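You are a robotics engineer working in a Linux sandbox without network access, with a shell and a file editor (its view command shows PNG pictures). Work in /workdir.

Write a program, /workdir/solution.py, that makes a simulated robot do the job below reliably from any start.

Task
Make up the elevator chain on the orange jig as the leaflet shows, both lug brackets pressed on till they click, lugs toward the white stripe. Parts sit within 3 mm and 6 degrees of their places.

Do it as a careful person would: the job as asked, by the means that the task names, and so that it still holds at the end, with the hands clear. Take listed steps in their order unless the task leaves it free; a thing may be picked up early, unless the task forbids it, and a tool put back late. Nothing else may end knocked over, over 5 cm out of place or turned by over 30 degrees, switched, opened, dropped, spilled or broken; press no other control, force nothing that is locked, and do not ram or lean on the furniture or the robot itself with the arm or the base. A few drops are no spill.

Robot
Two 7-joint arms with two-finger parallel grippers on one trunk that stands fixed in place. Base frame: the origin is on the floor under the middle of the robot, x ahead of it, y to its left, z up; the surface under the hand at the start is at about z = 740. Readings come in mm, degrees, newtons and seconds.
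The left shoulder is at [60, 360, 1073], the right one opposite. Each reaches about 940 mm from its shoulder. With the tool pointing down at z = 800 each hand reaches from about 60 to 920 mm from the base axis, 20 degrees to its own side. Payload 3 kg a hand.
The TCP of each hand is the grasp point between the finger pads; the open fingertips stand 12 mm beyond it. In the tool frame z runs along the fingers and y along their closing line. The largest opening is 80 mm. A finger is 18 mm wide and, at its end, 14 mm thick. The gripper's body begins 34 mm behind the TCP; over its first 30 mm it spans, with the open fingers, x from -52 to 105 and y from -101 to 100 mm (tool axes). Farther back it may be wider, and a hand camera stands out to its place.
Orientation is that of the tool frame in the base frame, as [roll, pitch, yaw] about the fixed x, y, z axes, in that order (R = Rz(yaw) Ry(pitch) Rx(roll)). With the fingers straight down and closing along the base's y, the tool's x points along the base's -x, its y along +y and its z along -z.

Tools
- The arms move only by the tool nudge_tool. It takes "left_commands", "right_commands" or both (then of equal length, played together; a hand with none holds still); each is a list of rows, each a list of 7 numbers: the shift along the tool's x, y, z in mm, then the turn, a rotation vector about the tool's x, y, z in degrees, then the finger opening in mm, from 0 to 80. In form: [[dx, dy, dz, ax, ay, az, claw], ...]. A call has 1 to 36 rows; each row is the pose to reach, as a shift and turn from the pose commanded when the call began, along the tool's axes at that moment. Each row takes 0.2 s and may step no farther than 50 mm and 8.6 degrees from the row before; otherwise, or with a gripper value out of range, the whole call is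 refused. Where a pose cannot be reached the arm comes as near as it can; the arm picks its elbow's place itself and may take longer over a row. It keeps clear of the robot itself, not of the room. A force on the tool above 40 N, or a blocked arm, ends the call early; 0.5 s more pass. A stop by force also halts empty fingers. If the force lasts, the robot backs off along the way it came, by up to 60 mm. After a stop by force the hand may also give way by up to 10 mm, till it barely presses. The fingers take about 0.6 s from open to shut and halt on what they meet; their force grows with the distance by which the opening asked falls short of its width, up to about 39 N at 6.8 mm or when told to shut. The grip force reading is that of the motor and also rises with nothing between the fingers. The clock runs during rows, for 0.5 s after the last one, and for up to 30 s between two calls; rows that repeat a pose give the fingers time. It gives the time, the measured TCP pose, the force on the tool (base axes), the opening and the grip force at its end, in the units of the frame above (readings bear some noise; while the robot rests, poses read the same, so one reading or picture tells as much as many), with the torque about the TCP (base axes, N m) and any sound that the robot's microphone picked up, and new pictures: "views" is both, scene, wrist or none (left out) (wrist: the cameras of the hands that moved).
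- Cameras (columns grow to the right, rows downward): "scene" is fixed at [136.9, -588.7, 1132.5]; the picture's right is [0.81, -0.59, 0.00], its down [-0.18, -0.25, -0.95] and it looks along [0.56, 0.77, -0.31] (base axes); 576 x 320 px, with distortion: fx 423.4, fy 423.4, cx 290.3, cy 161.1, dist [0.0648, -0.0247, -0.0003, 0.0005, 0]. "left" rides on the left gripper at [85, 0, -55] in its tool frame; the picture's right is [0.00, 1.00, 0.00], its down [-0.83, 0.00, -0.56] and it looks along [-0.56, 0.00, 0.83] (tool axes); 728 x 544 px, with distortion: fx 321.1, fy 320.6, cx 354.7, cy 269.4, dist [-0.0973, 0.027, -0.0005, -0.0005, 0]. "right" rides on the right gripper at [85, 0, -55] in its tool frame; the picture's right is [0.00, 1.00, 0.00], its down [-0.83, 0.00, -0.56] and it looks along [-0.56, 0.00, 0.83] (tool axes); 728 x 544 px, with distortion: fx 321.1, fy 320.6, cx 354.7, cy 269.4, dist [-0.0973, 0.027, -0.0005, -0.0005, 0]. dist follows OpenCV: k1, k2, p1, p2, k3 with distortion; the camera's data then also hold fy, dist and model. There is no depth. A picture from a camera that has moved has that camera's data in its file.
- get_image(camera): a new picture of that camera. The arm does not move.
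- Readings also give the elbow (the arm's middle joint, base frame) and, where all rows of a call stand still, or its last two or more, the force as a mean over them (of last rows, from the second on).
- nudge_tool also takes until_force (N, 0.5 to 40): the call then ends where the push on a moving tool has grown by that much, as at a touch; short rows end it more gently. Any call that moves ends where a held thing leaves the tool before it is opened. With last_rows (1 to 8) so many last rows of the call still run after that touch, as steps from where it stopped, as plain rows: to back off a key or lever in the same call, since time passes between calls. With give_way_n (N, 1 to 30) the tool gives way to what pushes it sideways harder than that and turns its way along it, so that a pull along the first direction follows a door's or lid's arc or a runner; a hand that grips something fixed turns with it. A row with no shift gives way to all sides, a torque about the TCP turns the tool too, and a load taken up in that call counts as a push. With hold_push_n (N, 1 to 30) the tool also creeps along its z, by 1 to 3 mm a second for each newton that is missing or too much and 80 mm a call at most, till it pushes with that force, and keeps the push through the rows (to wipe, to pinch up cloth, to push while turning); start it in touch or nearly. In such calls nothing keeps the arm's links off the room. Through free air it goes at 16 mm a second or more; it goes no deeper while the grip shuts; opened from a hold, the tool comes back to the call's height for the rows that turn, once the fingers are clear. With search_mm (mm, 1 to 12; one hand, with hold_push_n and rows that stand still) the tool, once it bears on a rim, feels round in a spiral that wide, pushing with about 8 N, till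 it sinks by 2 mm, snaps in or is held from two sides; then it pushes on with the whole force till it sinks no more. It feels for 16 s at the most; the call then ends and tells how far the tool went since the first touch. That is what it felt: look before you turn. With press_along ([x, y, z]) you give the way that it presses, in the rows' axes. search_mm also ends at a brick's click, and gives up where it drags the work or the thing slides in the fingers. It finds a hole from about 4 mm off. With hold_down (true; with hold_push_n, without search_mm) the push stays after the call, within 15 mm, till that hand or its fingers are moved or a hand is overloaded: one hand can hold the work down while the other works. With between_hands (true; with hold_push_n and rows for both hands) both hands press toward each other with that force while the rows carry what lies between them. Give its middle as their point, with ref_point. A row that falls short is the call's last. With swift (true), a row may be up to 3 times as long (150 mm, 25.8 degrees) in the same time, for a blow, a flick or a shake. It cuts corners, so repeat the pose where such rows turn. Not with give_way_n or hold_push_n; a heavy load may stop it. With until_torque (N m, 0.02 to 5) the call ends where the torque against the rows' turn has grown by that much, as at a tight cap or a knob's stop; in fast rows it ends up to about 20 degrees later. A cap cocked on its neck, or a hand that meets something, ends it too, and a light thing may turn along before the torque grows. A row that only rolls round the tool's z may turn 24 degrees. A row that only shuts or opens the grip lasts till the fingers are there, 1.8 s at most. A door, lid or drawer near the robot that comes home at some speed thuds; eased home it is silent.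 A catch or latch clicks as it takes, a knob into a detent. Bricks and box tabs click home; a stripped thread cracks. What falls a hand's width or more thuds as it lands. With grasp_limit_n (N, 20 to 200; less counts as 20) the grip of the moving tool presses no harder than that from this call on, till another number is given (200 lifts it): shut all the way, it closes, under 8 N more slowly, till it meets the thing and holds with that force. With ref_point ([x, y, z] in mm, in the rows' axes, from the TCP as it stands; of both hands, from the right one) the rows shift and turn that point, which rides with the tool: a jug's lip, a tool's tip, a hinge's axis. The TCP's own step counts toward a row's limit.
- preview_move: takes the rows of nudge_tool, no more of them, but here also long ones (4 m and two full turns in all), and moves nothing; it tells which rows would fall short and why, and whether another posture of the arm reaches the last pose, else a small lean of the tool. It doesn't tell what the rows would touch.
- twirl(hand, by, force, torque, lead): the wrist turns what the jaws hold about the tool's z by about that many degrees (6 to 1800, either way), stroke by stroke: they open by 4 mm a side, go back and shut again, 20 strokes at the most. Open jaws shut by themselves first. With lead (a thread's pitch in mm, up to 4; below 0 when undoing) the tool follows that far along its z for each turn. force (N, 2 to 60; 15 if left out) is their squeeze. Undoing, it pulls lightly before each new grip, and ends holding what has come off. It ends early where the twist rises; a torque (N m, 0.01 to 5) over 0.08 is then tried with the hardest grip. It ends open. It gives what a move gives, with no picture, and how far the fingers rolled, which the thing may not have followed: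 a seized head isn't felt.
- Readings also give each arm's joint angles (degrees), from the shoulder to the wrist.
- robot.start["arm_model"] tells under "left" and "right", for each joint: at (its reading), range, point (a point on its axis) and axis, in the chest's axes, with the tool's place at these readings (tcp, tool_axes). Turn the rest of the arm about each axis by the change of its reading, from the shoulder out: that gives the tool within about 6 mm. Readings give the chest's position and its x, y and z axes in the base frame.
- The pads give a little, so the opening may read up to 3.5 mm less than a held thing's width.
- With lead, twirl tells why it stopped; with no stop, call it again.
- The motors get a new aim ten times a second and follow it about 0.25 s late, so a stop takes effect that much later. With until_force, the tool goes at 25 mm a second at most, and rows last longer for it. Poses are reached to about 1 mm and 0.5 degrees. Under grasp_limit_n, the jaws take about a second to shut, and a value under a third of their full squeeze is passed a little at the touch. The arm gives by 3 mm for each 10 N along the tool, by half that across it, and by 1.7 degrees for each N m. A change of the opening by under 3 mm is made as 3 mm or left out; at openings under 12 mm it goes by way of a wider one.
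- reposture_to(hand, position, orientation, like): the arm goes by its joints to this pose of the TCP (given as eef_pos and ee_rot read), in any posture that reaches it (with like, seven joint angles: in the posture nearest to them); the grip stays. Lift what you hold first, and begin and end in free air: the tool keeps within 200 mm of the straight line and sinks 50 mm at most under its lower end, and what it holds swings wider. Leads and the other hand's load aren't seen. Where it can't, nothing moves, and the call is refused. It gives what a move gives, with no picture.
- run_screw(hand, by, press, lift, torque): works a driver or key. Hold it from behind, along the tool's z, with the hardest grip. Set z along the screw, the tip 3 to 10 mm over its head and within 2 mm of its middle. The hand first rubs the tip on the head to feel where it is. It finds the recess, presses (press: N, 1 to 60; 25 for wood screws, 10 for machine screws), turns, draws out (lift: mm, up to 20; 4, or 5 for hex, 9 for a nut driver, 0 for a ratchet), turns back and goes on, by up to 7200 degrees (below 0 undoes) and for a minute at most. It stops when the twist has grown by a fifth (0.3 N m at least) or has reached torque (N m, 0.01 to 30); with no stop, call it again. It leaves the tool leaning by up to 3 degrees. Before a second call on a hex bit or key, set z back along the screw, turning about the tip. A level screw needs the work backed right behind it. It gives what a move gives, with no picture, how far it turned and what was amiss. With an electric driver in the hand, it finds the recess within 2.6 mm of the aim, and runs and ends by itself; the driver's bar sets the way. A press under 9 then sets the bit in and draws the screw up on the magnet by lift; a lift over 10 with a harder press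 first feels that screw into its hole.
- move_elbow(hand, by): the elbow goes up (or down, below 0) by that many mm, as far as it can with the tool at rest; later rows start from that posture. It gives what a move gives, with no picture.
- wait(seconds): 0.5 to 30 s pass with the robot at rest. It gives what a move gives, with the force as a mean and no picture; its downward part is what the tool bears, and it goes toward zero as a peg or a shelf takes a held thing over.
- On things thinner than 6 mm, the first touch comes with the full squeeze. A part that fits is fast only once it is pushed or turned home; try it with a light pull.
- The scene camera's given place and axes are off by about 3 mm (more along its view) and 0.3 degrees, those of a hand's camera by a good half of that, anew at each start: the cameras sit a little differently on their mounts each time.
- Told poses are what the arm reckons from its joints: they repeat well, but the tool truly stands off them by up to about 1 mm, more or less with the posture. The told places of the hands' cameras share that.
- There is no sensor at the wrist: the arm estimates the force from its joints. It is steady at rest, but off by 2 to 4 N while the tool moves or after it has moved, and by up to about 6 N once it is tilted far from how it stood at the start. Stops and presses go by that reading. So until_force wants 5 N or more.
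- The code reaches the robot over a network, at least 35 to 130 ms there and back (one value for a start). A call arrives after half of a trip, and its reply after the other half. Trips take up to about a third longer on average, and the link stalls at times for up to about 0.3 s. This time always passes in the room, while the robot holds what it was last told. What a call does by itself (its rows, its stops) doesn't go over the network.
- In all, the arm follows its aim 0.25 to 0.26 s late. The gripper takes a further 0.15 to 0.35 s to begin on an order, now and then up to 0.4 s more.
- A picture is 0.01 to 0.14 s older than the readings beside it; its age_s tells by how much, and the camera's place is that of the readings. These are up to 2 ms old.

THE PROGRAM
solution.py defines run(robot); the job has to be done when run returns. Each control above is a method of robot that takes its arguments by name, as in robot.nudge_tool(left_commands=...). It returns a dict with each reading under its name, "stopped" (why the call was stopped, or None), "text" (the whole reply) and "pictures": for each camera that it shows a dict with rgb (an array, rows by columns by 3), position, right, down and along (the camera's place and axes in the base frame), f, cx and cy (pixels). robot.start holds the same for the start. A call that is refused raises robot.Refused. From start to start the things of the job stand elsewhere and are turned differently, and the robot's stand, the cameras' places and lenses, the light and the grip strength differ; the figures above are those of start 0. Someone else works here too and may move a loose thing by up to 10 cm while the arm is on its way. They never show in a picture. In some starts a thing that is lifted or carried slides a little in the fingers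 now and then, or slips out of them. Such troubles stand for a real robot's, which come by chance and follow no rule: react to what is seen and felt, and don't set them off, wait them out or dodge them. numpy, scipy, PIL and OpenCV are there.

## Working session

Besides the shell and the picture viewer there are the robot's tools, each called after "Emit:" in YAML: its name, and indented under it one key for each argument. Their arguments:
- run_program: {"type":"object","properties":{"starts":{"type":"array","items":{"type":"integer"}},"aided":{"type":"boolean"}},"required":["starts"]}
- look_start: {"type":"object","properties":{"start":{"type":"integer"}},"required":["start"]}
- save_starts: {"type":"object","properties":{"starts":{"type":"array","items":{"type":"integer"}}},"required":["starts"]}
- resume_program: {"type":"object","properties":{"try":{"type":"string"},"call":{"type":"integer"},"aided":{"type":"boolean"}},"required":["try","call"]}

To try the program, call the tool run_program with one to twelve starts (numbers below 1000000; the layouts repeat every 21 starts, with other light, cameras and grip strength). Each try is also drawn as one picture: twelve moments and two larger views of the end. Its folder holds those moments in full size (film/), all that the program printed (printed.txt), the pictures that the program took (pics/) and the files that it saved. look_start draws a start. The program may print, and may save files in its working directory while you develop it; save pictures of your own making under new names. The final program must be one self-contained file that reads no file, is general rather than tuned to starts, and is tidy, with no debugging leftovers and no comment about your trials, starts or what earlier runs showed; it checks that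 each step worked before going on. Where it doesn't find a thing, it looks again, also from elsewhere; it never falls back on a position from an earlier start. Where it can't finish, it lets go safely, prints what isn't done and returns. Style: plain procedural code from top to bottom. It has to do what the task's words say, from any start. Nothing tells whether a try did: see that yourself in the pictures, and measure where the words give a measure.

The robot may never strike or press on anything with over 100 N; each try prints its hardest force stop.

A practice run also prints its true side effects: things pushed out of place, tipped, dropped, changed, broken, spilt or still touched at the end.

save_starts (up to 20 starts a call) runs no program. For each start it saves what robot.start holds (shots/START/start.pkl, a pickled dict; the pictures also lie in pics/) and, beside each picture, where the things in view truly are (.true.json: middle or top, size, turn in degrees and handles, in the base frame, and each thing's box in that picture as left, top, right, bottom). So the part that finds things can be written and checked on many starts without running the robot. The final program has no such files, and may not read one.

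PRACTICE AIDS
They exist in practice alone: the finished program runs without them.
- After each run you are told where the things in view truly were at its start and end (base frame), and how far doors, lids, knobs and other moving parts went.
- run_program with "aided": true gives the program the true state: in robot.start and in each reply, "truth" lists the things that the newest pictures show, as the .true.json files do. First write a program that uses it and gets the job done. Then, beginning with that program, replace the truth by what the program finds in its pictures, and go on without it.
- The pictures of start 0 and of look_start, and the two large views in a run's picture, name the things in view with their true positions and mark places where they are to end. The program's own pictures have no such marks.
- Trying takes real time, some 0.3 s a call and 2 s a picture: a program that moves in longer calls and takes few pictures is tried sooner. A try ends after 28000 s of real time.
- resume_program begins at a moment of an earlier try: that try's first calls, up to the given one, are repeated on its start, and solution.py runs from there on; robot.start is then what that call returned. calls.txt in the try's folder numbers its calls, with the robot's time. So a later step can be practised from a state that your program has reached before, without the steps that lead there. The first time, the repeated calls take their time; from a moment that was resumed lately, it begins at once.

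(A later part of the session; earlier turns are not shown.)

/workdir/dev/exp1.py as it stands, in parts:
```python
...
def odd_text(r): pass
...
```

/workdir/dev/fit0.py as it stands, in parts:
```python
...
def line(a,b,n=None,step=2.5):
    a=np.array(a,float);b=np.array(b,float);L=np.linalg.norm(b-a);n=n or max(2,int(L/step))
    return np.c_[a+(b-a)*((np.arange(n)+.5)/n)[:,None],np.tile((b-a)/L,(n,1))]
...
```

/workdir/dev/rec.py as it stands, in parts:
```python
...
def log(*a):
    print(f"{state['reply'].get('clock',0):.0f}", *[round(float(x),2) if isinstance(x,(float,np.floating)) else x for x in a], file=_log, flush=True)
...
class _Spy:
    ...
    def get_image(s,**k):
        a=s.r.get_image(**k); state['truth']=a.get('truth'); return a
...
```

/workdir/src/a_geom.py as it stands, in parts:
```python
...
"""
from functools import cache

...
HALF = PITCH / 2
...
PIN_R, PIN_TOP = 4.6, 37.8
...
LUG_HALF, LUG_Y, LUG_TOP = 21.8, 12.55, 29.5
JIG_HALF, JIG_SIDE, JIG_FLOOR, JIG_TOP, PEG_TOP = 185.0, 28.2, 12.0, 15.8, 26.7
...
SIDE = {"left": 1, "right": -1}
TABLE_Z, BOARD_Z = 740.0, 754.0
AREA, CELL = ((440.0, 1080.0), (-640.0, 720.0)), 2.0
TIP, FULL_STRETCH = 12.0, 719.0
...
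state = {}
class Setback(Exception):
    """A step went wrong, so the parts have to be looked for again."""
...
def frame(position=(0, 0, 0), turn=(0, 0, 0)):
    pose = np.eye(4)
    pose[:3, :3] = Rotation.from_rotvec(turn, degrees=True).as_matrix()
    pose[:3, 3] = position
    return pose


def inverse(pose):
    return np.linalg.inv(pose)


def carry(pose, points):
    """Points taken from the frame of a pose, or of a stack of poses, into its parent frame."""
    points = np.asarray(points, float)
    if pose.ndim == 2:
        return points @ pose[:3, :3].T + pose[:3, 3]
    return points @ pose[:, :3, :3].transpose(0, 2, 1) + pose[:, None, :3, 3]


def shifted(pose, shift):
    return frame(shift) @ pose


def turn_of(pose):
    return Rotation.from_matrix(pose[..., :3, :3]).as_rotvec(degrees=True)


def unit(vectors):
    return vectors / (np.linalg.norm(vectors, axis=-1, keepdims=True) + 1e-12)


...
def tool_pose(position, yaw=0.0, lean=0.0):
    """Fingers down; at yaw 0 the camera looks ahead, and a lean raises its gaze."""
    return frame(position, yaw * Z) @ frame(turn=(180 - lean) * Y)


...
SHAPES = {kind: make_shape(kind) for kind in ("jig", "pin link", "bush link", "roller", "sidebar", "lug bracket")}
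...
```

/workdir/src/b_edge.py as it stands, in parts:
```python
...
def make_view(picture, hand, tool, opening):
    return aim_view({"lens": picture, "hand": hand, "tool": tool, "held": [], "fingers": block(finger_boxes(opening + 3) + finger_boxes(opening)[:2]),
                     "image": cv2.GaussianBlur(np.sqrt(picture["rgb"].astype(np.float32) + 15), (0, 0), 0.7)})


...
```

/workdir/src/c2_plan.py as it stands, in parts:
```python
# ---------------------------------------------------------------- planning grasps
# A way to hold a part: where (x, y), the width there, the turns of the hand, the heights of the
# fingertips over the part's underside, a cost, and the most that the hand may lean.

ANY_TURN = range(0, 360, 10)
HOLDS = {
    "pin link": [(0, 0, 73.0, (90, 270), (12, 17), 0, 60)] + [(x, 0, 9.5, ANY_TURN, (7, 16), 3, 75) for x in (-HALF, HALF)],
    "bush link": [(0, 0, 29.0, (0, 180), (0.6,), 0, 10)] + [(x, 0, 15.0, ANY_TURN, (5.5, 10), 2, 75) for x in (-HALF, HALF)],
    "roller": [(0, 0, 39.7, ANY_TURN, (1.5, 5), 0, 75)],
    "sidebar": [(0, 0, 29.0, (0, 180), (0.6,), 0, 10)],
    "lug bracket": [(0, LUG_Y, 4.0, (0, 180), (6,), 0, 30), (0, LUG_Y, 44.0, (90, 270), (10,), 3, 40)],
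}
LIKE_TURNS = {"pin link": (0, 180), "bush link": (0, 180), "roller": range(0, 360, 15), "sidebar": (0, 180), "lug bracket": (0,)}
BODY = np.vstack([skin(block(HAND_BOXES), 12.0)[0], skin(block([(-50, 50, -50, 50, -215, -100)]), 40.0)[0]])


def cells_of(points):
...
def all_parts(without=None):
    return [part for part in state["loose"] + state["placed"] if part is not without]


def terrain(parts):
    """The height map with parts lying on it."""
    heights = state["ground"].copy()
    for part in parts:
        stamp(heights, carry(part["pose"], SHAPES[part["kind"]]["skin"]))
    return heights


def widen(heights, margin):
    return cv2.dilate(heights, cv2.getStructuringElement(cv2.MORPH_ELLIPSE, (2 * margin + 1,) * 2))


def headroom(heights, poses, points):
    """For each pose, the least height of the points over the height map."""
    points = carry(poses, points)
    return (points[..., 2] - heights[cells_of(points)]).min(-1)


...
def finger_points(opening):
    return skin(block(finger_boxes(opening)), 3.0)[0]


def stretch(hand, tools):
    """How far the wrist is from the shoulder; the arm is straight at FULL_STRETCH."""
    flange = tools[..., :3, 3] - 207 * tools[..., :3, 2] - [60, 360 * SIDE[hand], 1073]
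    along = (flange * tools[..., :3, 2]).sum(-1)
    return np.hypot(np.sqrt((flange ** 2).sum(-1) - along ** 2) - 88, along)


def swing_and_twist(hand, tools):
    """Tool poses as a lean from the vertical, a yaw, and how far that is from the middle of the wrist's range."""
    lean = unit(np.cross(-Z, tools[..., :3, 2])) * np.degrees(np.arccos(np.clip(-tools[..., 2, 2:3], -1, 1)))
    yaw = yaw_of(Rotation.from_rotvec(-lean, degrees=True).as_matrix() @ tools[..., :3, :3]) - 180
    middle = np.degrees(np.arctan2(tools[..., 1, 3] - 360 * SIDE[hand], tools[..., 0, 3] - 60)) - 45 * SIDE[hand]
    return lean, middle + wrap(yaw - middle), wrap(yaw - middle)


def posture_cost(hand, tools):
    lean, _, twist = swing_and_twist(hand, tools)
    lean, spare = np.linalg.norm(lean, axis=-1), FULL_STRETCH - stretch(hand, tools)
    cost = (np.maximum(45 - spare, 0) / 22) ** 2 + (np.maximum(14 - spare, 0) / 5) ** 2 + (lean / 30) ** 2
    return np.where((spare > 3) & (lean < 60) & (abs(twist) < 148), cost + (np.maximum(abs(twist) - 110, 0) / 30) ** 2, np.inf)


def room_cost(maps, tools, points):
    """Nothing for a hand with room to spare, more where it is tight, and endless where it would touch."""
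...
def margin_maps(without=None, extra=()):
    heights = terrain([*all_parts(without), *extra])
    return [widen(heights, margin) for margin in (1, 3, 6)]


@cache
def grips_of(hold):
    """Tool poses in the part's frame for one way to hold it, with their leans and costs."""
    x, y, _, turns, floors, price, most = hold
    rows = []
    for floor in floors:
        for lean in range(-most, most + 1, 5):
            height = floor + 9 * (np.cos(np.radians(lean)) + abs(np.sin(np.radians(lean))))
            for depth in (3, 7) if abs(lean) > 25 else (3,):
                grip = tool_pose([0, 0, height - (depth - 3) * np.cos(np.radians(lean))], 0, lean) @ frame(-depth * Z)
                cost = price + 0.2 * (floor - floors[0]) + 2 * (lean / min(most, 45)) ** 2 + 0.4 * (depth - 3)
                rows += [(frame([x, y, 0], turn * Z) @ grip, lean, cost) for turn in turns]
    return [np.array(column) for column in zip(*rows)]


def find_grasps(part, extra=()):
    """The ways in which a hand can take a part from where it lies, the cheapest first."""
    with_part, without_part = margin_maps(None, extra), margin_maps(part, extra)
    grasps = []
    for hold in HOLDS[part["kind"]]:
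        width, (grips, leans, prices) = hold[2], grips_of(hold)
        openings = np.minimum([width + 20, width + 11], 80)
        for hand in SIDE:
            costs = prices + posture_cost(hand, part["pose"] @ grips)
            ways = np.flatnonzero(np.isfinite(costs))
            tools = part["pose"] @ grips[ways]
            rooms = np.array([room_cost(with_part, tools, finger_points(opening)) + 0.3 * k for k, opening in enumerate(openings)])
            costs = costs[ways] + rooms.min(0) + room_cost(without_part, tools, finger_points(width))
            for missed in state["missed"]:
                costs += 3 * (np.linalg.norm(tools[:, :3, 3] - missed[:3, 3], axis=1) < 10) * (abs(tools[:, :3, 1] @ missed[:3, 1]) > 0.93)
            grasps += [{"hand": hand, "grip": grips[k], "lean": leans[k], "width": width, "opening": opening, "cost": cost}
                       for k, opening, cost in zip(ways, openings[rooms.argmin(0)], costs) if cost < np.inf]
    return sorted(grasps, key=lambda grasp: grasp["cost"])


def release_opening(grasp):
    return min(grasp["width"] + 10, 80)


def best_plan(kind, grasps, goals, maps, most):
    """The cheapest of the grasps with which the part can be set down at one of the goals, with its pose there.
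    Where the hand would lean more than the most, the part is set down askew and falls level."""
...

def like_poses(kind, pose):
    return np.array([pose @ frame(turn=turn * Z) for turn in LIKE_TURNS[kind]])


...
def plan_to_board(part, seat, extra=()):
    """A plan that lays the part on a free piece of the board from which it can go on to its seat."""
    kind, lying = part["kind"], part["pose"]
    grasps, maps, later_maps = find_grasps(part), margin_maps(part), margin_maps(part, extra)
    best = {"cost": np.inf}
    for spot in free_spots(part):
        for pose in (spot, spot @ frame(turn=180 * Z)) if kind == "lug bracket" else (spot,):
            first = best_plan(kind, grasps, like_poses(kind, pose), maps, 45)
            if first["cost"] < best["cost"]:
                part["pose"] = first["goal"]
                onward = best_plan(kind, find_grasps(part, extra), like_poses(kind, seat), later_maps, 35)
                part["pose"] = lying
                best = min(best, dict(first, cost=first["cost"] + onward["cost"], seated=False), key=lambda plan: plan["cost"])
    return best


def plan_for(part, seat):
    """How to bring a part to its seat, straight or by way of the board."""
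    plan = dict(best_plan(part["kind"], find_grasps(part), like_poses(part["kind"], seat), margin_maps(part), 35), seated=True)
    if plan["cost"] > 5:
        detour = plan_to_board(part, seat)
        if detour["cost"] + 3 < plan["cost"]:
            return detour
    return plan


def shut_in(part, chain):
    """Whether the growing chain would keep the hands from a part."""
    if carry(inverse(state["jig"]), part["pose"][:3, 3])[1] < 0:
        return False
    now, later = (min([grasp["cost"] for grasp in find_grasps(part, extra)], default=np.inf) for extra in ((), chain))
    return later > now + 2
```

```bash
cd /workdir && ls runs runs/009 | head -50 && grep -h "left the tool" runs/009/*/log.txt | head -5 | cut -c1-400; grep -h "heard" runs/009/*/log.txt | sed 's/.*heard/heard/' | cut -c1-80 | sort | uniq -c; grep -h TEXT runs/009/*/log.txt | sed 's/^[0-9]* //; s/[-0-9.]\+/N/g' | cut -c1-220 | sort | uniq -c | sort -rn | head -20; cat dev/off.py dev/t_plan.py
```

```text
runs:
002_start1
003_start0
004_start0
005_start3
006_start0
007_start0
007_start1
007_start10
007_start11
007_start12
007_start15
007_start18
007_start3
007_start4
007_start6
007_start8
007_start9
008_start19
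008_start2
009_start0
009_start1
009_start10
009_start11
009_start12
009_start13
009_start15
009_start3
009_start4
009_start5
009_start8
009_start9
010_start8
import glob,pickle,sys,os,time
os.chdir('/workdir')
for f in sorted(glob.glob('src/[a-z]*.py')): exec(compile(open(f).read(),f,'exec'))
np.set_printoptions(suppress=True, precision=2, linewidth=220)
def log(*a): pass
state.update(missed=[],held=None,placed=[])
def truth_of(*a): return ""
KIND={'chain roller':'roller','inner sidebar':'sidebar'}
def loadv(f,own=False):
    d=pickle.load(open(f,'rb')); lens=dict(d['lens']); lens['rgb']=cv2.imdecode(np.frombuffer(d['png'],np.uint8),1)
    state.setdefault('mount',{})
    if own or d['hand'] not in state['mount']: state['mount'][d['hand']]=d['mount']
    v=make_view(lens,d['hand'],d['tool'],d['opening']); v['truth']=d['truth']; return v
def loadrun(r):
    state['mount']={}
    return [loadv(f) for f in sorted(glob.glob(f'{r}/v*.pkl'))]
def overlay(v,things,scale=2,flip=True):
    im=cv2.resize(v['lens']['rgb'][...,::-1],None,fx=scale,fy=scale,interpolation=cv2.INTER_CUBIC)
    for t in things:
        P,_=outline(v,t['kind'],t['pose'])
        for u in project(v,P)[0]: cv2.circle(im,tuple(np.round((u+.5)*scale-.5).astype(int)),0 if scale<3 else 1,(0,255,0),-1)
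    return im[::-1,::-1].copy() if flip else im
def show(T): return f"{T[:3,3]} yaw {yaw_of(T):.1f} tilt {tilt_of(T):.1f}"
def loadcal(r):
    V=loadrun(r); j,state['mount']=pickle.load(open(r+'/cal.pk','rb'))
    for v in V: aim_view(v)
    return V,j
def toimg(c): return np.clip(np.exp(c)-8,0,255).astype(np.uint8)[::-1,::-1,::-1]
WANT={"pin link":2,"bush link":3,"roller":6,"sidebar":3,"lug bracket":2}
def nearest(T,p):
    c=carry(p['pose'],SHAPES[p['kind']]['middle']); T=[t for t in T if 'board' not in t['name']]
    t=min(T,key=lambda t:np.linalg.norm(c-t['centre'])); return t,c-t['centre']
SEATS={"pin link":((-2,2),12),"bush link":((-4,0,4),16),"roller":((-5,-3,-1,1,3,5),20),"sidebar":((-4,0,4),39),"lug bracket":((-2,2),43)}
def truthparts(s):
    import json
    T={}
    for c in ['scene','left','right']:
        for t in json.load(open(f'shots/{s}/pics/000_{c}.true.json'))['things']: T[(t['name'],tuple(t['centre']))]=t
    T=list(T.values()); y0=min(t['centre'][1] for t in T if t['name']=='lug bracket')+270
    state['jig']=frame([770,y0,754],-90*Z); out=[]
    for t in T:
        k=KIND.get(t['name'],t['name']); c=np.array(t['centre'],float)
        g=c+np.stack(np.meshgrid(np.arange(-15,15,.5),np.arange(-15,15,.5),[0]),-1).reshape(-1,3)
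        P=resting_poses(k,g,t['yaw']).astype(float); P=P[np.argmin(np.linalg.norm(carry(P,[SHAPES[k]['middle']])[:,0]-c,axis=1)+.1*abs(tilt_of(P)-t['tilt']))]
        out.append(dict(kind=k,pose=P))
    return out
exec(open('/workdir/dev/off.py').read())
def tx(pl): return f" {pl['hand'][0].upper()}{pl['width']:.0f}/{abs(pl['lean'])}:{pl['cost']:.0f}"
for s in map(int,sys.argv[1:]):
    t0=time.time(); r=f'runs/007_start{s}'
    state['loose']=truthparts(s); state['placed']=[]
    if os.path.exists(r):
        j=state['jig']; V,_=loadcal(r); map_ground([v for v in V if v['tool'][2,3]>900])
    else:
        _m=mosaic; mosaic=lambda v,g:np.where(g[...,:1]>945,5.,4.)*np.ones(3); map_ground([]); mosaic=_m
    out=[]; jobs=[]
    for k,(xs,z) in SEATS.items():
        parts=sorted([p for p in state['loose'] if p['kind']==k],key=lambda p:-p['pose'][1,3])
        jobs+=[(p,state['jig']@frame([x*HALF,0,z])) for p,x in zip(parts,xs)]
    for i,(p,seat) in enumerate(jobs):
        chain=[dict(kind=q['kind'],pose=t) for q,t in jobs[:i]]
        if shut_in(p,chain):
            pl=plan_to_board(p,seat,chain)
            if pl['cost']==np.inf: out.append(f"EARLYFAIL {p['kind']} {show(p['pose'])}"); continue
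            out.append('early '+p['kind'][:3]+tx(pl)); p['pose']=pl['goal']
    for p,seat in jobs:
            txt=p['kind'][:3]; mx=0
            for _ in range(2):
                pl=plan_for(p,seat); mx=max(mx,pl['cost'] if pl['seated'] else 9)
                if pl['cost']==np.inf: txt+=f" FAIL({show(p['pose'])} {len(find_grasps(p))})"; break
                txt+=tx(pl); p['pose']=pl['goal']
                if pl['seated']: break
            p['pose']=seat
            if mx>3: out.append(txt)
    print(s,f'{time.time()-t0:.0f}s',' | '.join(out),flush=True)ls: cannot access 'runs/009': No such file or directory
grep: runs/009/*/log.txt: No such file or directory
grep: runs/009/*/log.txt: No such file or directory
grep: runs/009/*/log.txt: No such file or directory
```

```bash
cd /workdir && grep -h "left the tool" runs/009_*/log.txt | head -3 | cut -c1-400; grep -h "heard" runs/009_*/log.txt | sed 's/.*heard/heard/' | cut -c1-80 | sort | uniq -c; grep -h TEXT runs/009_*/log.txt | sed 's/^[0-9]* //; s/[-0-9.]\+/N/g' | cut -c1-260 | sort | uniq -c | sort -rn | head -20; cat dev/exp1.py | head -60; ls runs/009_start1 | tr '\n' ' ' | cut -c1-300
```

```text
288 TEXT right joints allow a turn about the tool's z of: [200.0, -150.0] // stopped in row 5 (right hand): the held thing left the tool; the commanded pose is now the measured one
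288 stop right stopped in row 5 (right hand): the held thing left the tool; the commanded pose is now the measured one False [ 0.16 -0.64 -1.61] [-0.8, -0.4, 3.0]
611 TEXT right joints allow a turn about the tool's z of: [210.0, -170.0] // stopped in row 14 (right hand): the held thing left the tool; the commanded pose is now the measured one
      1 heard: pop
      7 heard: snap
      2 heard: snap // stops so far: 1, the hardest at 42 N
   1847 TEXT left joints allow a turn about the tool's z of: [N, N]
    842 TEXT right joints allow a turn about the tool's z of: [N, N]
    174 TEXT left joints allow a turn about the tool's z of: [N, N] // stops so far: N, the hardest at N N
    115 TEXT right joints allow a turn about the tool's z of: [N, N] // stops so far: N, the hardest at N N
     53 TEXT right hand out of reach, approached as far as the arm can: row N (row N: joint N at its end (N is at the shoulder); short by N mm and N degrees) // right joints allow a turn about the tool's z of: [N, N]
     51 TEXT right joints allow a turn about the tool's z of: [N, N] // hardest press of base, trunk or arm so far: N N // stops so far: N
     18 TEXT left joints allow a turn about the tool's z of: [N, N] // the left forearm leant on something, up to N N // hardest press of base, trunk or arm so far: N N // stops so far: N // stopped in row N (left hand): the arm was blocked (forearm on something outsi
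     18 TEXT left joints allow a turn about the tool's z of: [N, N] // hardest press of base, trunk or arm so far: N N // stops so far: N
     12 TEXT left joints allow a turn about the tool's z of: [N, N] // the left tool went since the first touch: [N, N, N] // stopped in row N (left hand): it sank and bears again, or is held from two sides; the commanded pose is now the measured one
     10 TEXT left hand out of reach, approached as far as the arm can: row N (row N: joint N at its end (N is at the shoulder); short by N mm and N degrees) // left joints allow a turn about the tool's z of: [N, N]
      9 TEXT right hand out of reach, approached as far as the arm can: row N (row N: joint N at its end (N is at the shoulder); short by N mm and N degrees) // right joints allow a turn about the tool's z of: [N, N] // the right tool went since the first touch: [N, N
      9 TEXT left hand out of reach, approached as far as the arm can: row N (row N: joint N, N at its end (N is at the shoulder); short by N mm and N degrees) // left joints allow a turn about the tool's z of: [N, N] // hardest press of base, trunk or arm so far: N N
      7 TEXT left joints allow a turn about the tool's z of: [N, N] // the left tool went since the first touch: [N, N, N]
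      6 TEXT the left forearm leant on something, up to N N // hardest press of base, trunk or arm so far: N N // stops so far: N
      6 TEXT hardest press of base, trunk or arm so far: N N // stops so far: N
      5 TEXT right hand out of reach, approached as far as the arm can: row N (row N: joint N, N at its end (N is at the shoulder); short by N mm and N degrees) // right joints allow a turn about the tool's z of: [N, N]
      5 TEXT left joints allow a turn about the tool's z of: [N, N] // the left forearm leant on something, up to N N // hardest press of base, trunk or arm so far: N N // stops so far: N
      4 TEXT left joints allow a turn about the tool's z of: [N, N] // heard: snap
      4 TEXT left hand out of reach, approached as far as the arm can: row N (row N: joint N at its end (N is at the shoulder); short by N mm and N degrees) // left joints allow a turn about the tool's z of: [N, N] // hardest press of base, trunk or arm so far: N N //
      3 TEXT right joints allow a turn about the tool's z of: [N, N] // the right tool went since the first touch: [N, N, N] // stopped in row N (right hand): it sank and bears again, or is held from two sides; the commanded pose is now the measured one

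def J(tag,h):
    r=state['reply']; log(tag,h,np.round(measured(h)[:3,3]),np.round(r[h+'_joint angles']).astype(int),np.round(r[h+'_elbow']).astype(int))
def odd_text(r): pass
def sw(robot,hand,number,verbose=False):
    for k, y in enumerate({'left':(480, 360, 240, 120, 0),'right':(-40,-160,-280,-400)}[hand]):
        x = 720 + (-55, 55, 0)[(k + number) % (2 if number < 2 else 3)]
        travel(robot, hand, drawn_in(hand,tool_pose([x, y + 40 * (number % 3 == 1), 940], -90 * SIDE[hand], -15),8), 80)
        if verbose: J('sweep',hand)
def run(robot):
    begin(robot); h='left'; J('start',h)
    park(robot,'right'); J('park','right')
    sw(robot,h,0,True); park(robot,h); J('park',h)
    sw(robot,h,1); J('sw',h); park(robot,h); J('park',h)
    for yaw in (90,-120,60,-100):
        travel(robot,h,tool_pose([560,300,850],yaw)); J('near',h)
        travel(robot,h,drawn_in(h,tool_pose([770,0,850],-yaw),8)); J('far',h)
    park(robot,h); J('park',h)
    travel(robot,h,tool_pose([680,250,930],0)); J('mid',h)
    r=note(robot.move_elbow(hand=h,by=200)); J('elbow',h); log([l for l in r['text'].split('\n') if not l.startswith(('left_','right_','chest'))])
    r=note(robot.move_elbow(hand=h,by=200)); J('elbow',h); log([l for l in r['text'].split('\n') if not l.startswith(('left_','right_','chest'))])
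    park(robot,h); J('park',h)
    sw(robot,h,1); park(robot,h); J('park',h)
    r=note(robot.reposture_to(hand=h,position=[480,430,1000],orientation=[180,0,180],like=[-10,0,0,130,0,50,-10])); J('repost',h); log([l for l in r['text'].split('\n') if not l.startswith(('left_','right_','chest'))])
    state['aim'][h]=measured(h)
    sw(robot,h,0,True)
    # pressing on the bare board
    tool=tool_pose([715,10,754+12],-90)
    travel(robot,h,shifted(tool,60*Z),0)
    for tilt in (0,.1,.2,.3):
        move(robot,h,shifted(tool,6*Z)); left=lower(robot,h,tool); p0=measured(h)[:3,3]; f0=state['reply'][h+'_ft_force']
        out=unit((tool[:3,3]-[60,360,0])*[1,1,0])
        down=(measured(h)[:3,:3].T@unit(-Z-tilt*out)).tolist()
        note(robot.nudge_tool(left_commands=[[0,0,0,0,0,0,0]]*18,hold_push_n=30,press_along=down)); state['aim'][h]=measured(h)
        log('press',tilt,left,f0,measured(h)[:3,3]-p0,state['reply'][h+'_ft_force'],state['reply'][h+'_mean force'],state['reply'][h+'_wrist_torque'])
        move(robot,h,shifted(tool,20*Z))
c00.pkl c01.pkl c02.pkl c03.pkl c04.pkl c05.pkl c06.pkl calls.txt film film.png ground.npz log.txt pics printed.txt solution.py v000.pkl v001.pkl v002.pkl v003.pkl v004.pkl v005.pkl v006.pkl v007.pkl v008.pkl v009.pkl v010.pkl v011.pkl v012.pkl v013.pkl v014.pkl v015.pkl v016.pkl v017.pkl v018.pkl v
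```

```bash
cd /workdir && grep -B8 -A8 "heard: pop" runs/009_*/log.txt | grep -v "view" | cut -c1-220; grep -A14 "lowered lug" runs/009_start0/log.txt | grep -v -E "view|TEXT [a-z]* joints allow a turn about the tool's z of: \[[-0-9., ]*\]$" | cut -c1-200
```

```text
runs/009_start10/log.txt-687 TEXT left joints allow a turn about the tool's z of: [250.0, -100.0]
runs/009_start10/log.txt-688 TEXT left joints allow a turn about the tool's z of: [250.0, -100.0]
runs/009_start10/log.txt-690 TEXT left joints allow a turn about the tool's z of: [250.0, -100.0]
runs/009_start10/log.txt-690 stop left stopped in row 4 (left hand): touch False [-0.56 -0.29 -5.21] [-0.7, 2.2, 3.5]
runs/009_start10/log.txt-690 lowered lug bracket 3.72 [ 0.41 -0.33  3.72] [-0.7, 2.2, 3.5] stretch 696.05
runs/009_start10/log.txt-694 TEXT left joints allow a turn about the tool's z of: [250.0, -100.0] // heard: snap
runs/009_start10/log.txt-694 push 30 {} [787.   53.  818.9] [-6.9, 6.9, 28.8] [-6.75, 6.45, 26.12]
runs/009_start10/log.txt-694 left 0.82 clicks 0
runs/009_start10/log.txt:696 TEXT left joints allow a turn about the tool's z of: [250.0, -100.0] // heard: pop
runs/009_start10/log.txt-698 TEXT left joints allow a turn about the tool's z of: [250.0, -100.0]
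runs/009_start10/log.txt-699 TEXT left joints allow a turn about the tool's z of: [250.0, -100.0]
runs/009_start10/log.txt-699 measure lug bracket [771.08  52.7  799.42] y-89.9 t0.6 moved [ 0.17 -0.23  2.36] 0.63 192 TRUTH [771.0, 53.0, 814.0] y-90.0 t0 d[-0.06 -0.3   0.17]
runs/009_start10/log.txt-699 seated? True 2.37
runs/009_start10/log.txt-700 TEXT left joints allow a turn about the tool's z of: [250.0, -100.0]
runs/009_start10/log.txt-702 TEXT left joints allow a turn about the tool's z of: [250.0, -100.0]
runs/009_start10/log.txt-704 TEXT left joints allow a turn about the tool's z of: [250.0, -100.0]
593 lowered lug bracket 1.93 [ 0.05 -0.45  1.93] [-0.3, -1.3, -0.5] stretch 668.1
598 TEXT left joints allow a turn about the tool's z of: [140.0, -210.0] // heard: snap
598 push 30 {} [784.8 154.3 816.1] [-10.8, 3.2, 28.1] [-10.07, 2.86, 26.04]
598 left 0.43 clicks 0
603 measure lug bracket [771.15 153.36 797.21] y-90.0 t0.9 moved [ 0.53 -0.27  0.17] 0.62 203 TRUTH [771.0, 153.0, 813.0] y-90.0 t0 d[ 0.02  0.56 -1.05]
603 seated? True 0.72
614 push 30 {} [768.  153.8 813.9] [-11.7, 1.9, 30.4] [-12.88, 2.8, 28.4]
--
658 lowered lug bracket 6.48 [-0.59  0.57  6.48] [1.6, -0.3, 0.0] stretch 689.52
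665 TEXT right joints allow a turn about the tool's z of: [100.0, -260.0] // the right tool went since the first touch: [-0.9, -1.1, -3.4] // stopped in row 5 (right hand): it sank and bears again, or
665 push 8 {'search_mm': 3} [781.9  24.9 822.7] [0.8, 1.7, 1.6] [-0.66, 0.03, 6.73]
666 left 2.28
670 TEXT right joints allow a turn about the tool's z of: [100.0, -260.0] // heard: snap
670 push 30 {} [784.6  25.7 820.4] [-4.2, -2.0, 28.4] [-5.45, -2.33, 26.39]
670 left 0.28 clicks 0
675 measure lug bracket [770.29  25.32 798.17] y-88.4 t0.4 moved [-0.78 -0.83  1.15] 0.63 189 TRUTH [771.0, 25.0, 813.0] y-88.0 t0 d[-0.83  0.32 -0.08]
675 seated? True 1.34
```

```bash
cd /workdir && grep -E "pressed|heard" runs/009_*/log.txt | sed 's/TEXT.*heard/heard/; s/runs.009_start//; s/.log.txt//' | cut -c1-60 | awk '{printf "%s | ", $0} NR%4==0{print ""}'
```

```text
0:598 heard: snap | 0:614 pressed 0 0.96 0.86 clicks 0 | 0:622 pressed -11 0.96 0.76 clicks 0 | 0:630 pressed 11 1.06 0.96 clicks 0 | 
0:670 heard: snap | 0:692 pressed 0 0.8 0.7 clicks 0 | 0:700 pressed -11 0.84 0.54 clicks 0 | 0:708 pressed 11 0.9 0.6 clicks 0 | 
10:694 heard: snap | 10:696 heard: pop | 10:708 heard: snap | 10:708 pressed 0 2.2 0.4 clicks 0 | 
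10:716 pressed -11 0.8 0.8 clicks 0 | 10:724 pressed 11 0.8 0.7 clicks 0 | 10:754 heard: snap | 10:771 pressed 0 0.8 0.6 clicks 0 | 
10:778 pressed -11 0.7 0.5 clicks 0 | 10:786 pressed 11 0.74 0.64 clicks 0 | 12:722 heard: snap | 12:739 pressed 0 1.17 0.97 clicks 0 | 
12:747 pressed -11 1.07 0.87 clicks 0 | 12:755 pressed 11 1.07 0.87 clicks 0 | 12:786 heard: snap | 12:802 pressed 0 0.78 0.58 clicks 0 | 
12:810 pressed -11 0.68 0.38 clicks 0 | 12:818 pressed 11 0.73 0.53 clicks 0 | 3:779 heard: snap // stops so far: 1, the hardest at 42 N | 3:796 pressed 0 0.49 0.29 clicks 0 | 
3:804 pressed -11 0.49 0.39 clicks 0 | 3:812 pressed 11 0.39 0.19 clicks 0 | 3:843 heard: snap // stops so far: 1, the hardest at 42 N | 3:859 pressed 0 1.12 0.92 clicks 0 | 
3:867 pressed -11 1.12 0.92 clicks 0 | 3:874 pressed 11 0.86 0.56 clicks 0 | 
```

```bash
cd /workdir && python3 - <<'EOF'
import re
p='src/c2_plan.py'; s=open(p).read()
a=s.index("# ---------------------------------------------------------------- planning grasps"); b=s.index("LIKE_TURNS =")
s=s[:a]+'''# ---------------------------------------------------------------- planning grasps
# A way to hold a part, in the part's frame: where (x, y), the width there, the turns of the hand,
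# the heights of the fingertips over the part's underside, a cost, and the leans of the hand.

ANY_TURN, ANY_LEAN, LITTLE_LEAN = range(0, 360, 10), range(-100, 101, 5), range(-10, 11, 5)
FROM_BELOW = (0, 0, 29.0, (0, 180), (-7,), 8, range(160, 201, 5))
HOLDS = {
    "pin link": [(0, 0, 73.0, (90, 270), (12, 17), 0, ANY_LEAN), FROM_BELOW]
    + [(x, 0, 9.5, ANY_TURN, (7, 16), 3, ANY_LEAN) for x in (-HALF, HALF)],
    "bush link": [(0, 0, 29.0, (0, 180), (0.6,), 0, LITTLE_LEAN), FROM_BELOW]
    + [(x, 0, 15.0, ANY_TURN, (5.5, 10, 14), 2, ANY_LEAN) for x in (-HALF, HALF)],
    "roller": [(0, 0, 39.7, ANY_TURN, (1.5, 5), 0, ANY_LEAN)],
    "sidebar": [(0, 0, 29.0, (0, 180), (0.6,), 0, LITTLE_LEAN)],
    "lug bracket": [(0, LUG_Y, 4.0, (0, 180), (6,), 0, range(-30, 31, 5)), (0, LUG_Y, 44.0, (90, 270), (10, 5, 15), 3, ANY_LEAN)],
}
'''+s[b:]
a=s.index("@cache\ndef grips_of"); b=s.index("def like_poses")
s=s[:a]+'''@cache
def grips_of(hold):
    """Tool poses in the part's frame for one way to hold it, with their leans and costs."""
    x, y, _, turns, floors, price, leans = hold
    rows = []
    for floor in floors:
        for lean in leans:
            cos, sin = np.cos(np.radians(lean)), np.sin(np.radians(lean))
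            height = floor + 9 * (abs(cos) + abs(sin))
            for depth in (3, 7, 10.6)[:1 + (abs(lean) > 25) + (abs(lean) > 50)]:
                grip = tool_pose([0, 0, height - (depth - 3) * cos], 0, lean) @ frame(-depth * Z)
                cost = price + 0.2 * abs(floor - floors[0]) + 2 * ((lean - np.mean(leans)) / min(np.ptp(leans) / 2, 45)) ** 2 + 0.4 * (depth - 3)
                for turn in turns:
                    out_of_sight = max(-np.sign(x) * np.cos(np.radians(turn)), 0)
                    rows.append((frame([x, y, 0], turn * Z) @ grip, lean, cost + 2 * out_of_sight))
    return [np.array(column) for column in zip(*rows)]


def find_grasps(part, extra=()):
    """The ways in which a hand can take a part from where it lies, the cheapest first."""
    with_part, without_part = margin_maps(None, extra), margin_maps(part, extra)
    grasps = []
    for hold in HOLDS[part["kind"]]:
        width, (grips, leans, prices) = hold[2], grips_of(hold)
        openings = np.minimum([width + 20, width + 11], 80)
        for hand in SIDE:
            costs = prices + posture_cost(hand, part["pose"] @ grips)
            ways = np.flatnonzero(np.isfinite(costs))
            tools = part["pose"] @ grips[ways]
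            rooms = np.array([room_cost(with_part, tools, finger_points(opening)) + 0.3 * k for k, opening in enumerate(openings)])
            costs = costs[ways] + rooms.min(0) + room_cost(without_part, tools, finger_points(width))
            for missed in state["missed"]:
                costs += 3 * (np.linalg.norm(tools[:, :3, 3] - missed[:3, 3], axis=1) < 10) * (abs(tools[:, :3, 1] @ missed[:3, 1]) > 0.93)
            grasps += [{"hand": hand, "grip": grips[k], "post": hold[0], "lean": leans[k], "width": width, "opening": opening, "cost": cost}
                       for k, opening, cost in zip(ways, openings[rooms.argmin(0)], costs) if cost < np.inf]
    return sorted(grasps, key=lambda grasp: grasp["cost"])


def release_opening(width):
    return min(width + 10, 80)


def askew_poses(kind, grasp):
    """The poses, against lying level, in which a part can be let go on the board. Where the hand would
    lean too far, the part stands askew and falls level; one that is upside down is tipped onto its side."""
    lean = grasp["lean"]
    excesses = {lean - np.clip(lean, -most, most) for most in (25, 35, 45)}
    turns = [excess * grasp["grip"][:3, 1] for excess in excesses if abs(excess) <= 50]
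    poses, points = [], SHAPES[kind]["skin"][::5]
    for turn in (145 * X, -145 * X) if lean > 120 else turns:
        pose = frame(turn=turn)
        lowest = points[carry(pose, points)[:, 2].argmin()]
        poses.append(shifted(pose, lowest * [1, 1, 0] - carry(pose, lowest)))
    return poses


def best_plan(kind, grasps, goals, maps, seated):
    """The cheapest of the grasps with which the part can be set down at one of the goals, with its pose there."""
    best = {"cost": np.inf}
    for grasp in grasps:
        if grasp["cost"] > best["cost"]:
            break
        for askew in [np.eye(4)] * bool(abs(grasp["lean"]) <= 35) if seated else askew_poses(kind, grasp):
            tools = goals @ askew @ grasp["grip"]
            costs = grasp["cost"] + 0.3 * askew[2, 3] + posture_cost(grasp["hand"], tools)
            ways = np.flatnonzero(costs < best["cost"])
            if len(ways):
                costs = costs[ways] + room_cost(maps, tools[ways], finger_points(release_opening(grasp["width"])))
                if costs.min() < best["cost"]:
                    goal = goals[ways[costs.argmin()]]
                    best = dict(grasp, cost=costs.min(), goal=goal, release=goal @ askew, seated=seated)
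    return best


'''+s[b:]
s=s.replace('''like_poses(kind, pose), maps, 45)''','''like_poses(kind, pose), maps, False)''').replace('''later_maps, 35)''','''later_maps, True)''')
s=s.replace('''dict(first, cost=first["cost"] + onward["cost"], seated=False)''','''dict(first, cost=first["cost"] + onward["cost"])''')
s=s.replace('''plan = dict(best_plan(part["kind"], find_grasps(part), like_poses(part["kind"], seat), margin_maps(part), 35), seated=True)''','''plan = best_plan(part["kind"], find_grasps(part), like_poses(part["kind"], seat), margin_maps(part), True)''')
s=s.replace('''def shut_in(part, chain):''','''def on_the_jig(part):
    local = carry(inverse(state["jig"]) @ part["pose"], SHAPES[part["kind"]]["skin"])
    return (abs(local[:, :2]) < [JIG_HALF, JIG_SIDE]).all(1).any()


def shut_in(part, chain):''')
open(p,'w').write(s)
EOF
cat > src/d_move.py <<'EOF'
# ---------------------------------------------------------------- moving the arms

REST, REST_JOINTS = np.array([480.0, 430.0, 1000.0]), [-10, -16, 0, 147, 0, 48, -10]


def note(reply):
    state["reply"] = reply
    heard = " ".join(line for line in reply["text"].splitlines() if line.startswith("heard"))
    state["clicks"] += heard.count("snap") + heard.count("click") - heard.count("pop")
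    odd_text(reply)  #D
    return reply


def measured(hand):
    pose = frame(state["reply"][hand + "_eef_pos"])
    pose[:3, :3] = Rotation.from_euler("xyz", state["reply"][hand + "_ee_rot"], degrees=True).as_matrix()
    return pose


def command(robot, hand, rows, **options):
    """Play rows, and see that the hand still has what it held."""
    reply = note(robot.nudge_tool(**{hand + "_commands": rows}, **options))
    state["aim"][hand] = measured(hand)
    held = state["held"]
    if held and ("left the tool" in str(reply["stopped"]) or reply[hand + "_opening"] < 0.5 * held["width"]):
        state["held"] = None
        raise Setback(f"a {held['part']['kind']} slipped out of the fingers")
    return reply


def way(hand, start, end, step):
    """Poses along the straight line from one tool pose to another."""
    (lean0, yaw0, _), (lean1, yaw1, _) = swing_and_twist(hand, start), swing_and_twist(hand, end)
    shift = end[:3, 3] - start[:3, 3]
    count = int(max(np.linalg.norm(shift) / step, (np.linalg.norm(lean1 - lean0) + abs(yaw1 - yaw0)) / 8)) + 1
    return [frame(start[:3, 3] + k * shift, lean0 + k * (lean1 - lean0)) @ tool_pose([0, 0, 0], yaw0 + k * (yaw1 - yaw0))
            for k in np.arange(1, count + 1) / count]


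def follow(robot, hand, poses, claw=None, **options):
    """Play poses as rows. Tells whether the hand went all the way."""
    if claw is not None:
        state["claw"][hand] = float(claw)
    for first in range(0, len(poses), 36):
        batch = poses[first:first + 36]
        steps = inverse(state["aim"][hand]) @ np.array(batch)
        reply = command(robot, hand, [[*step[:3, 3].tolist(), *turn_of(step).tolist(), state["claw"][hand]] for step in steps], **options)
        miss = inverse(batch[-1]) @ measured(hand)
        if reply["stopped"] or "out of reach" in reply["text"]:
            log("stop", hand, "touch" if "as was asked" in str(reply["stopped"]) else reply["stopped"], miss[:3, 3], reply[hand + "_ft_force"])  #D
            return False
        # The joints stick a little, so only half of what is missed counts as a lasting error.
        state["aim"][hand] = batch[-1] @ frame(miss[:3, 3] / 2, turn_of(miss) / 2)
    return True


def move(robot, hand, pose, claw=None, step=35.0, **options):
    return follow(robot, hand, way(hand, state["aim"][hand], pose, step), claw, **options)


def grip_to(robot, hand, opening):
    return follow(robot, hand, [state["aim"][hand]], opening)


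def hand_points(hand):
    """Points on the hand and on what it holds, in the tool frame."""
    points = [BODY, finger_points(round(state["reply"][hand + "_opening"]))]
    if state["held"]:
        points.append(carry(state["held"]["inside"], SHAPES[state["held"]["part"]["kind"]]["skin"][::12]))
    return np.vstack(points)


def drawn_in(hand, pose, spare, radius=900.0):
    """The pose moved toward the shoulder till it is within a radius and the arm has some reach to spare."""
    outward = (pose[:3, 3] - [60, 360 * SIDE[hand], 0]) * [1, 1, 0]
    pose = shifted(pose, -unit(outward) * max(np.linalg.norm(outward) - radius, 0))
    for _ in range(40):
        if stretch(hand, pose) > FULL_STRETCH - spare:
            pose = shifted(pose, -3 * unit(outward))
    return pose


def travel(robot, hand, target, claw=None, gap=10.0):
    """Go over the top of everything to a pose, or to the lowest free place above it."""
    stops = [state["aim"][hand], target]
    if np.linalg.norm(turn_of(inverse(stops[0]) @ target)) > 15:
        stops[1:1] = [drawn_in(hand, stop, 25, 760) for stop in stops]
    heights, points = widen(terrain(all_parts(state["held"] and state["held"]["part"])), 7), hand_points(hand)
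    if claw is not None:
        points = np.vstack([points, finger_points(round(claw))])
    path = np.array([stops[0]] + [pose for a, b in zip(stops, stops[1:]) for pose in way(hand, a, b, 8.0)])
    floors = path[:, 2, 3] + gap - headroom(heights, path, points)
    level = floors.max()
    if np.linalg.norm((target - stops[0])[:2, 3]) > 70:
        level = max(level, (path[:, 2, 3] - carry(path, points)[..., 2].min(1)).max() + BOARD_Z + PIN_TOP + 6)
    high = [shifted(stop, max(level - stop[2, 3], 0) * Z) for stop in stops]
    end = shifted(target, max(floors[-1] - target[2, 3], 0) * Z)
    rise = way(hand, stops[0], high[0], 15.0)
    onward = [pose for a, b in zip(high, high[1:]) for pose in way(hand, a, b, 30.0)] + way(hand, high[-1], end, 20.0) + [end]
    if claw is not None and claw != state["claw"][hand]:
        return follow(robot, hand, rise) and follow(robot, hand, onward, claw)
    return follow(robot, hand, rise + onward)


def hover(robot, hand, tool, height, claw=None, gap=5.0):
    """Bring the hand exactly over a pose, at a height or as low as is free."""
    travel(robot, hand, shifted(tool, height * Z), claw, gap)
    pose = shifted(tool, max(state["aim"][hand][2, 3] - tool[2, 3], height) * Z)
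    for tries_left in (2, 1, 0):
        miss = inverse(pose) @ measured(hand)
        off, turned = np.linalg.norm(miss[:3, 3]), np.linalg.norm(turn_of(miss))
        if off > (15 if tries_left else 3):
            raise Setback("the arm did not get to its place")
        if not tries_left or (off < 0.5 and turned < 0.4):
            return
        move(robot, hand, pose, step=12.0)


def lower(robot, hand, tool, force=7):
    """Go straight down to a little below a pose, till something is touched. Gives the height left."""
    move(robot, hand, shifted(tool, -1.5 * Z), step=4.0, until_force=force)
    return measured(hand)[2, 3] - tool[2, 3]


def push(robot, hand, force, rows, slant=0.0, **options):
    """Press down for a while. A slant toward the shoulder makes up for the arm's giving outward."""
    outward = unit((measured(hand)[:3, 3] - [60, 360 * SIDE[hand], 0]) * [1, 1, 0])
    down = measured(hand)[:3, :3].T @ unit(-Z - slant * outward)
    command(robot, hand, [[0, 0, 0, 0, 0, 0, state["claw"][hand]]] * rows, hold_push_n=force, press_along=down.tolist(), **options)
    log("push", force, options, measured(hand)[:3, 3], state["reply"].get(hand + "_mean force"))  #D


def elbow_swing(hand):
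    return abs(state["reply"][hand + "_joint angles"][2])


def park(robot, hand):
    """Bring a hand to rest at its own side, with the elbow upright again."""
    rest = REST * [1, SIDE[hand], 1]
    if np.linalg.norm(state["aim"][hand][:3, 3] - rest) > 20:
        travel(robot, hand, tool_pose(rest), 80, gap=25)
    if elbow_swing(hand) > 12 and measured(hand)[2, 3] > rest[2] - 70:
        log("reposture", hand, np.round(state["reply"][hand + "_joint angles"]))  #D
        with suppress(robot.Refused):
            note(robot.reposture_to(hand=hand, position=rest.tolist(), orientation=[180, 0, 180], like=REST_JOINTS))
            state["aim"][hand] = measured(hand)


def take_turn(robot, hand):
    """Put the other hand out of this one's way, and this one's elbow upright if it has swung far."""
    for each in SIDE:
        if each != hand or elbow_swing(each) > 30:
            park(robot, each)
    state["hand"] = hand


def look(robot, hand, pose, claw=None):
    """Take a picture from a pose, or from the nearest one that is free and in reach."""
    if not travel(robot, hand, drawn_in(hand, pose, 8), claw):
        note(robot.wait(seconds=0.5))
    picture = robot.get_image(camera=hand)["pictures"][hand]
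    return make_view(picture, hand, measured(hand), state["reply"][hand + "_opening"])


def begin(robot):
    ground = np.full([int(b - a) for a, b in AREA], BOARD_Z + 60, np.float32)
    state.update(aim={}, claw={}, mount={}, hand=None, held=None, bound=None, loose=[], placed=[], missed=[],
                 ground=ground, clicks=0, reply=robot.start)
    for hand in SIDE:
        picture = robot.start["pictures"][hand]
        camera = frame(picture["position"])
        camera[:3, :3] = Rotation.from_matrix(np.transpose([picture["right"], picture["down"], picture["along"]])).as_matrix()
        state["aim"][hand], state["claw"][hand] = measured(hand), 80.0
        state["mount"][hand] = inverse(measured(hand)) @ camera


EOF
sed -i 's/^from functools import cache/from contextlib import suppress\nfrom functools import cache/' src/a_geom.py
grep -n "heard" -r runs/009_start0/calls.txt | head -3; cat dev/sheet.py; cat dev/stats.py
```

```text
import sys; exec(open('/workdir/dev/off.py').read())
r=sys.argv[1]; ims=[]; ov='o' in sys.argv[2:]
for i in [a for a in sys.argv[2:] if a!='o']:
    f=f'runs/{r}/v{int(i):03d}.pkl'; v=loadv(f,True); d=pickle.load(open(f,'rb'))
    things=[]
    if ov:
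        things=[p for p in d['loose']+d['placed']]
        if d['held']: things=[p for p in things if p is not d['held'][0]]+[dict(kind=d['held'][0]['kind'],pose=d['tool']@d['held'][1])]
    im=overlay(v,things,1); cv2.putText(im,f"{i} {d['hand']} {d['clock']:.0f}s",(5,40),0,.7,(0,0,255),2); ims.append(im)
while len(ims)%2: ims.append(0*ims[0])
cv2.imwrite('pics/sheet.png',np.vstack([np.hstack(ims[i:i+2]) for i in range(0,len(ims),2)]))
import sys,glob,re
import numpy as np
rows={}
for d in sys.argv[1:]:
  for f in sorted(glob.glob(f'/workdir/runs/{d}_start*/log.txt')):
    plan=None
    for l in open(f):
        w=l.split()
        if len(w)<2: continue
        if w[1]=='PLAN': plan=dict(kind=l.split('PLAN ')[1].split(' [')[0],hand=w[-6],lean=w[-5],width=w[-4],n=0,t=w[0])
        if w[1]=='lowered' and plan and plan['n']==0:
            plan['n']=1; left=float(re.search(r'lowered \D+?(-?[\d.]+) ',l).group(1))
            rows.setdefault((plan['kind'],plan['width']),[]).append((left,f.split('/')[-2][4:]+'@'+w[0],plan['lean']))
for k,v in sorted(rows.items()):
    lim=5 if k[0].startswith('lug') else 2
    print(k,len(v),'ok lefts',np.round(np.percentile([a[0] for a in v if a[0]<lim],[0,50,100]),1),'blocked',[a for a in v if a[0]>=lim])
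```

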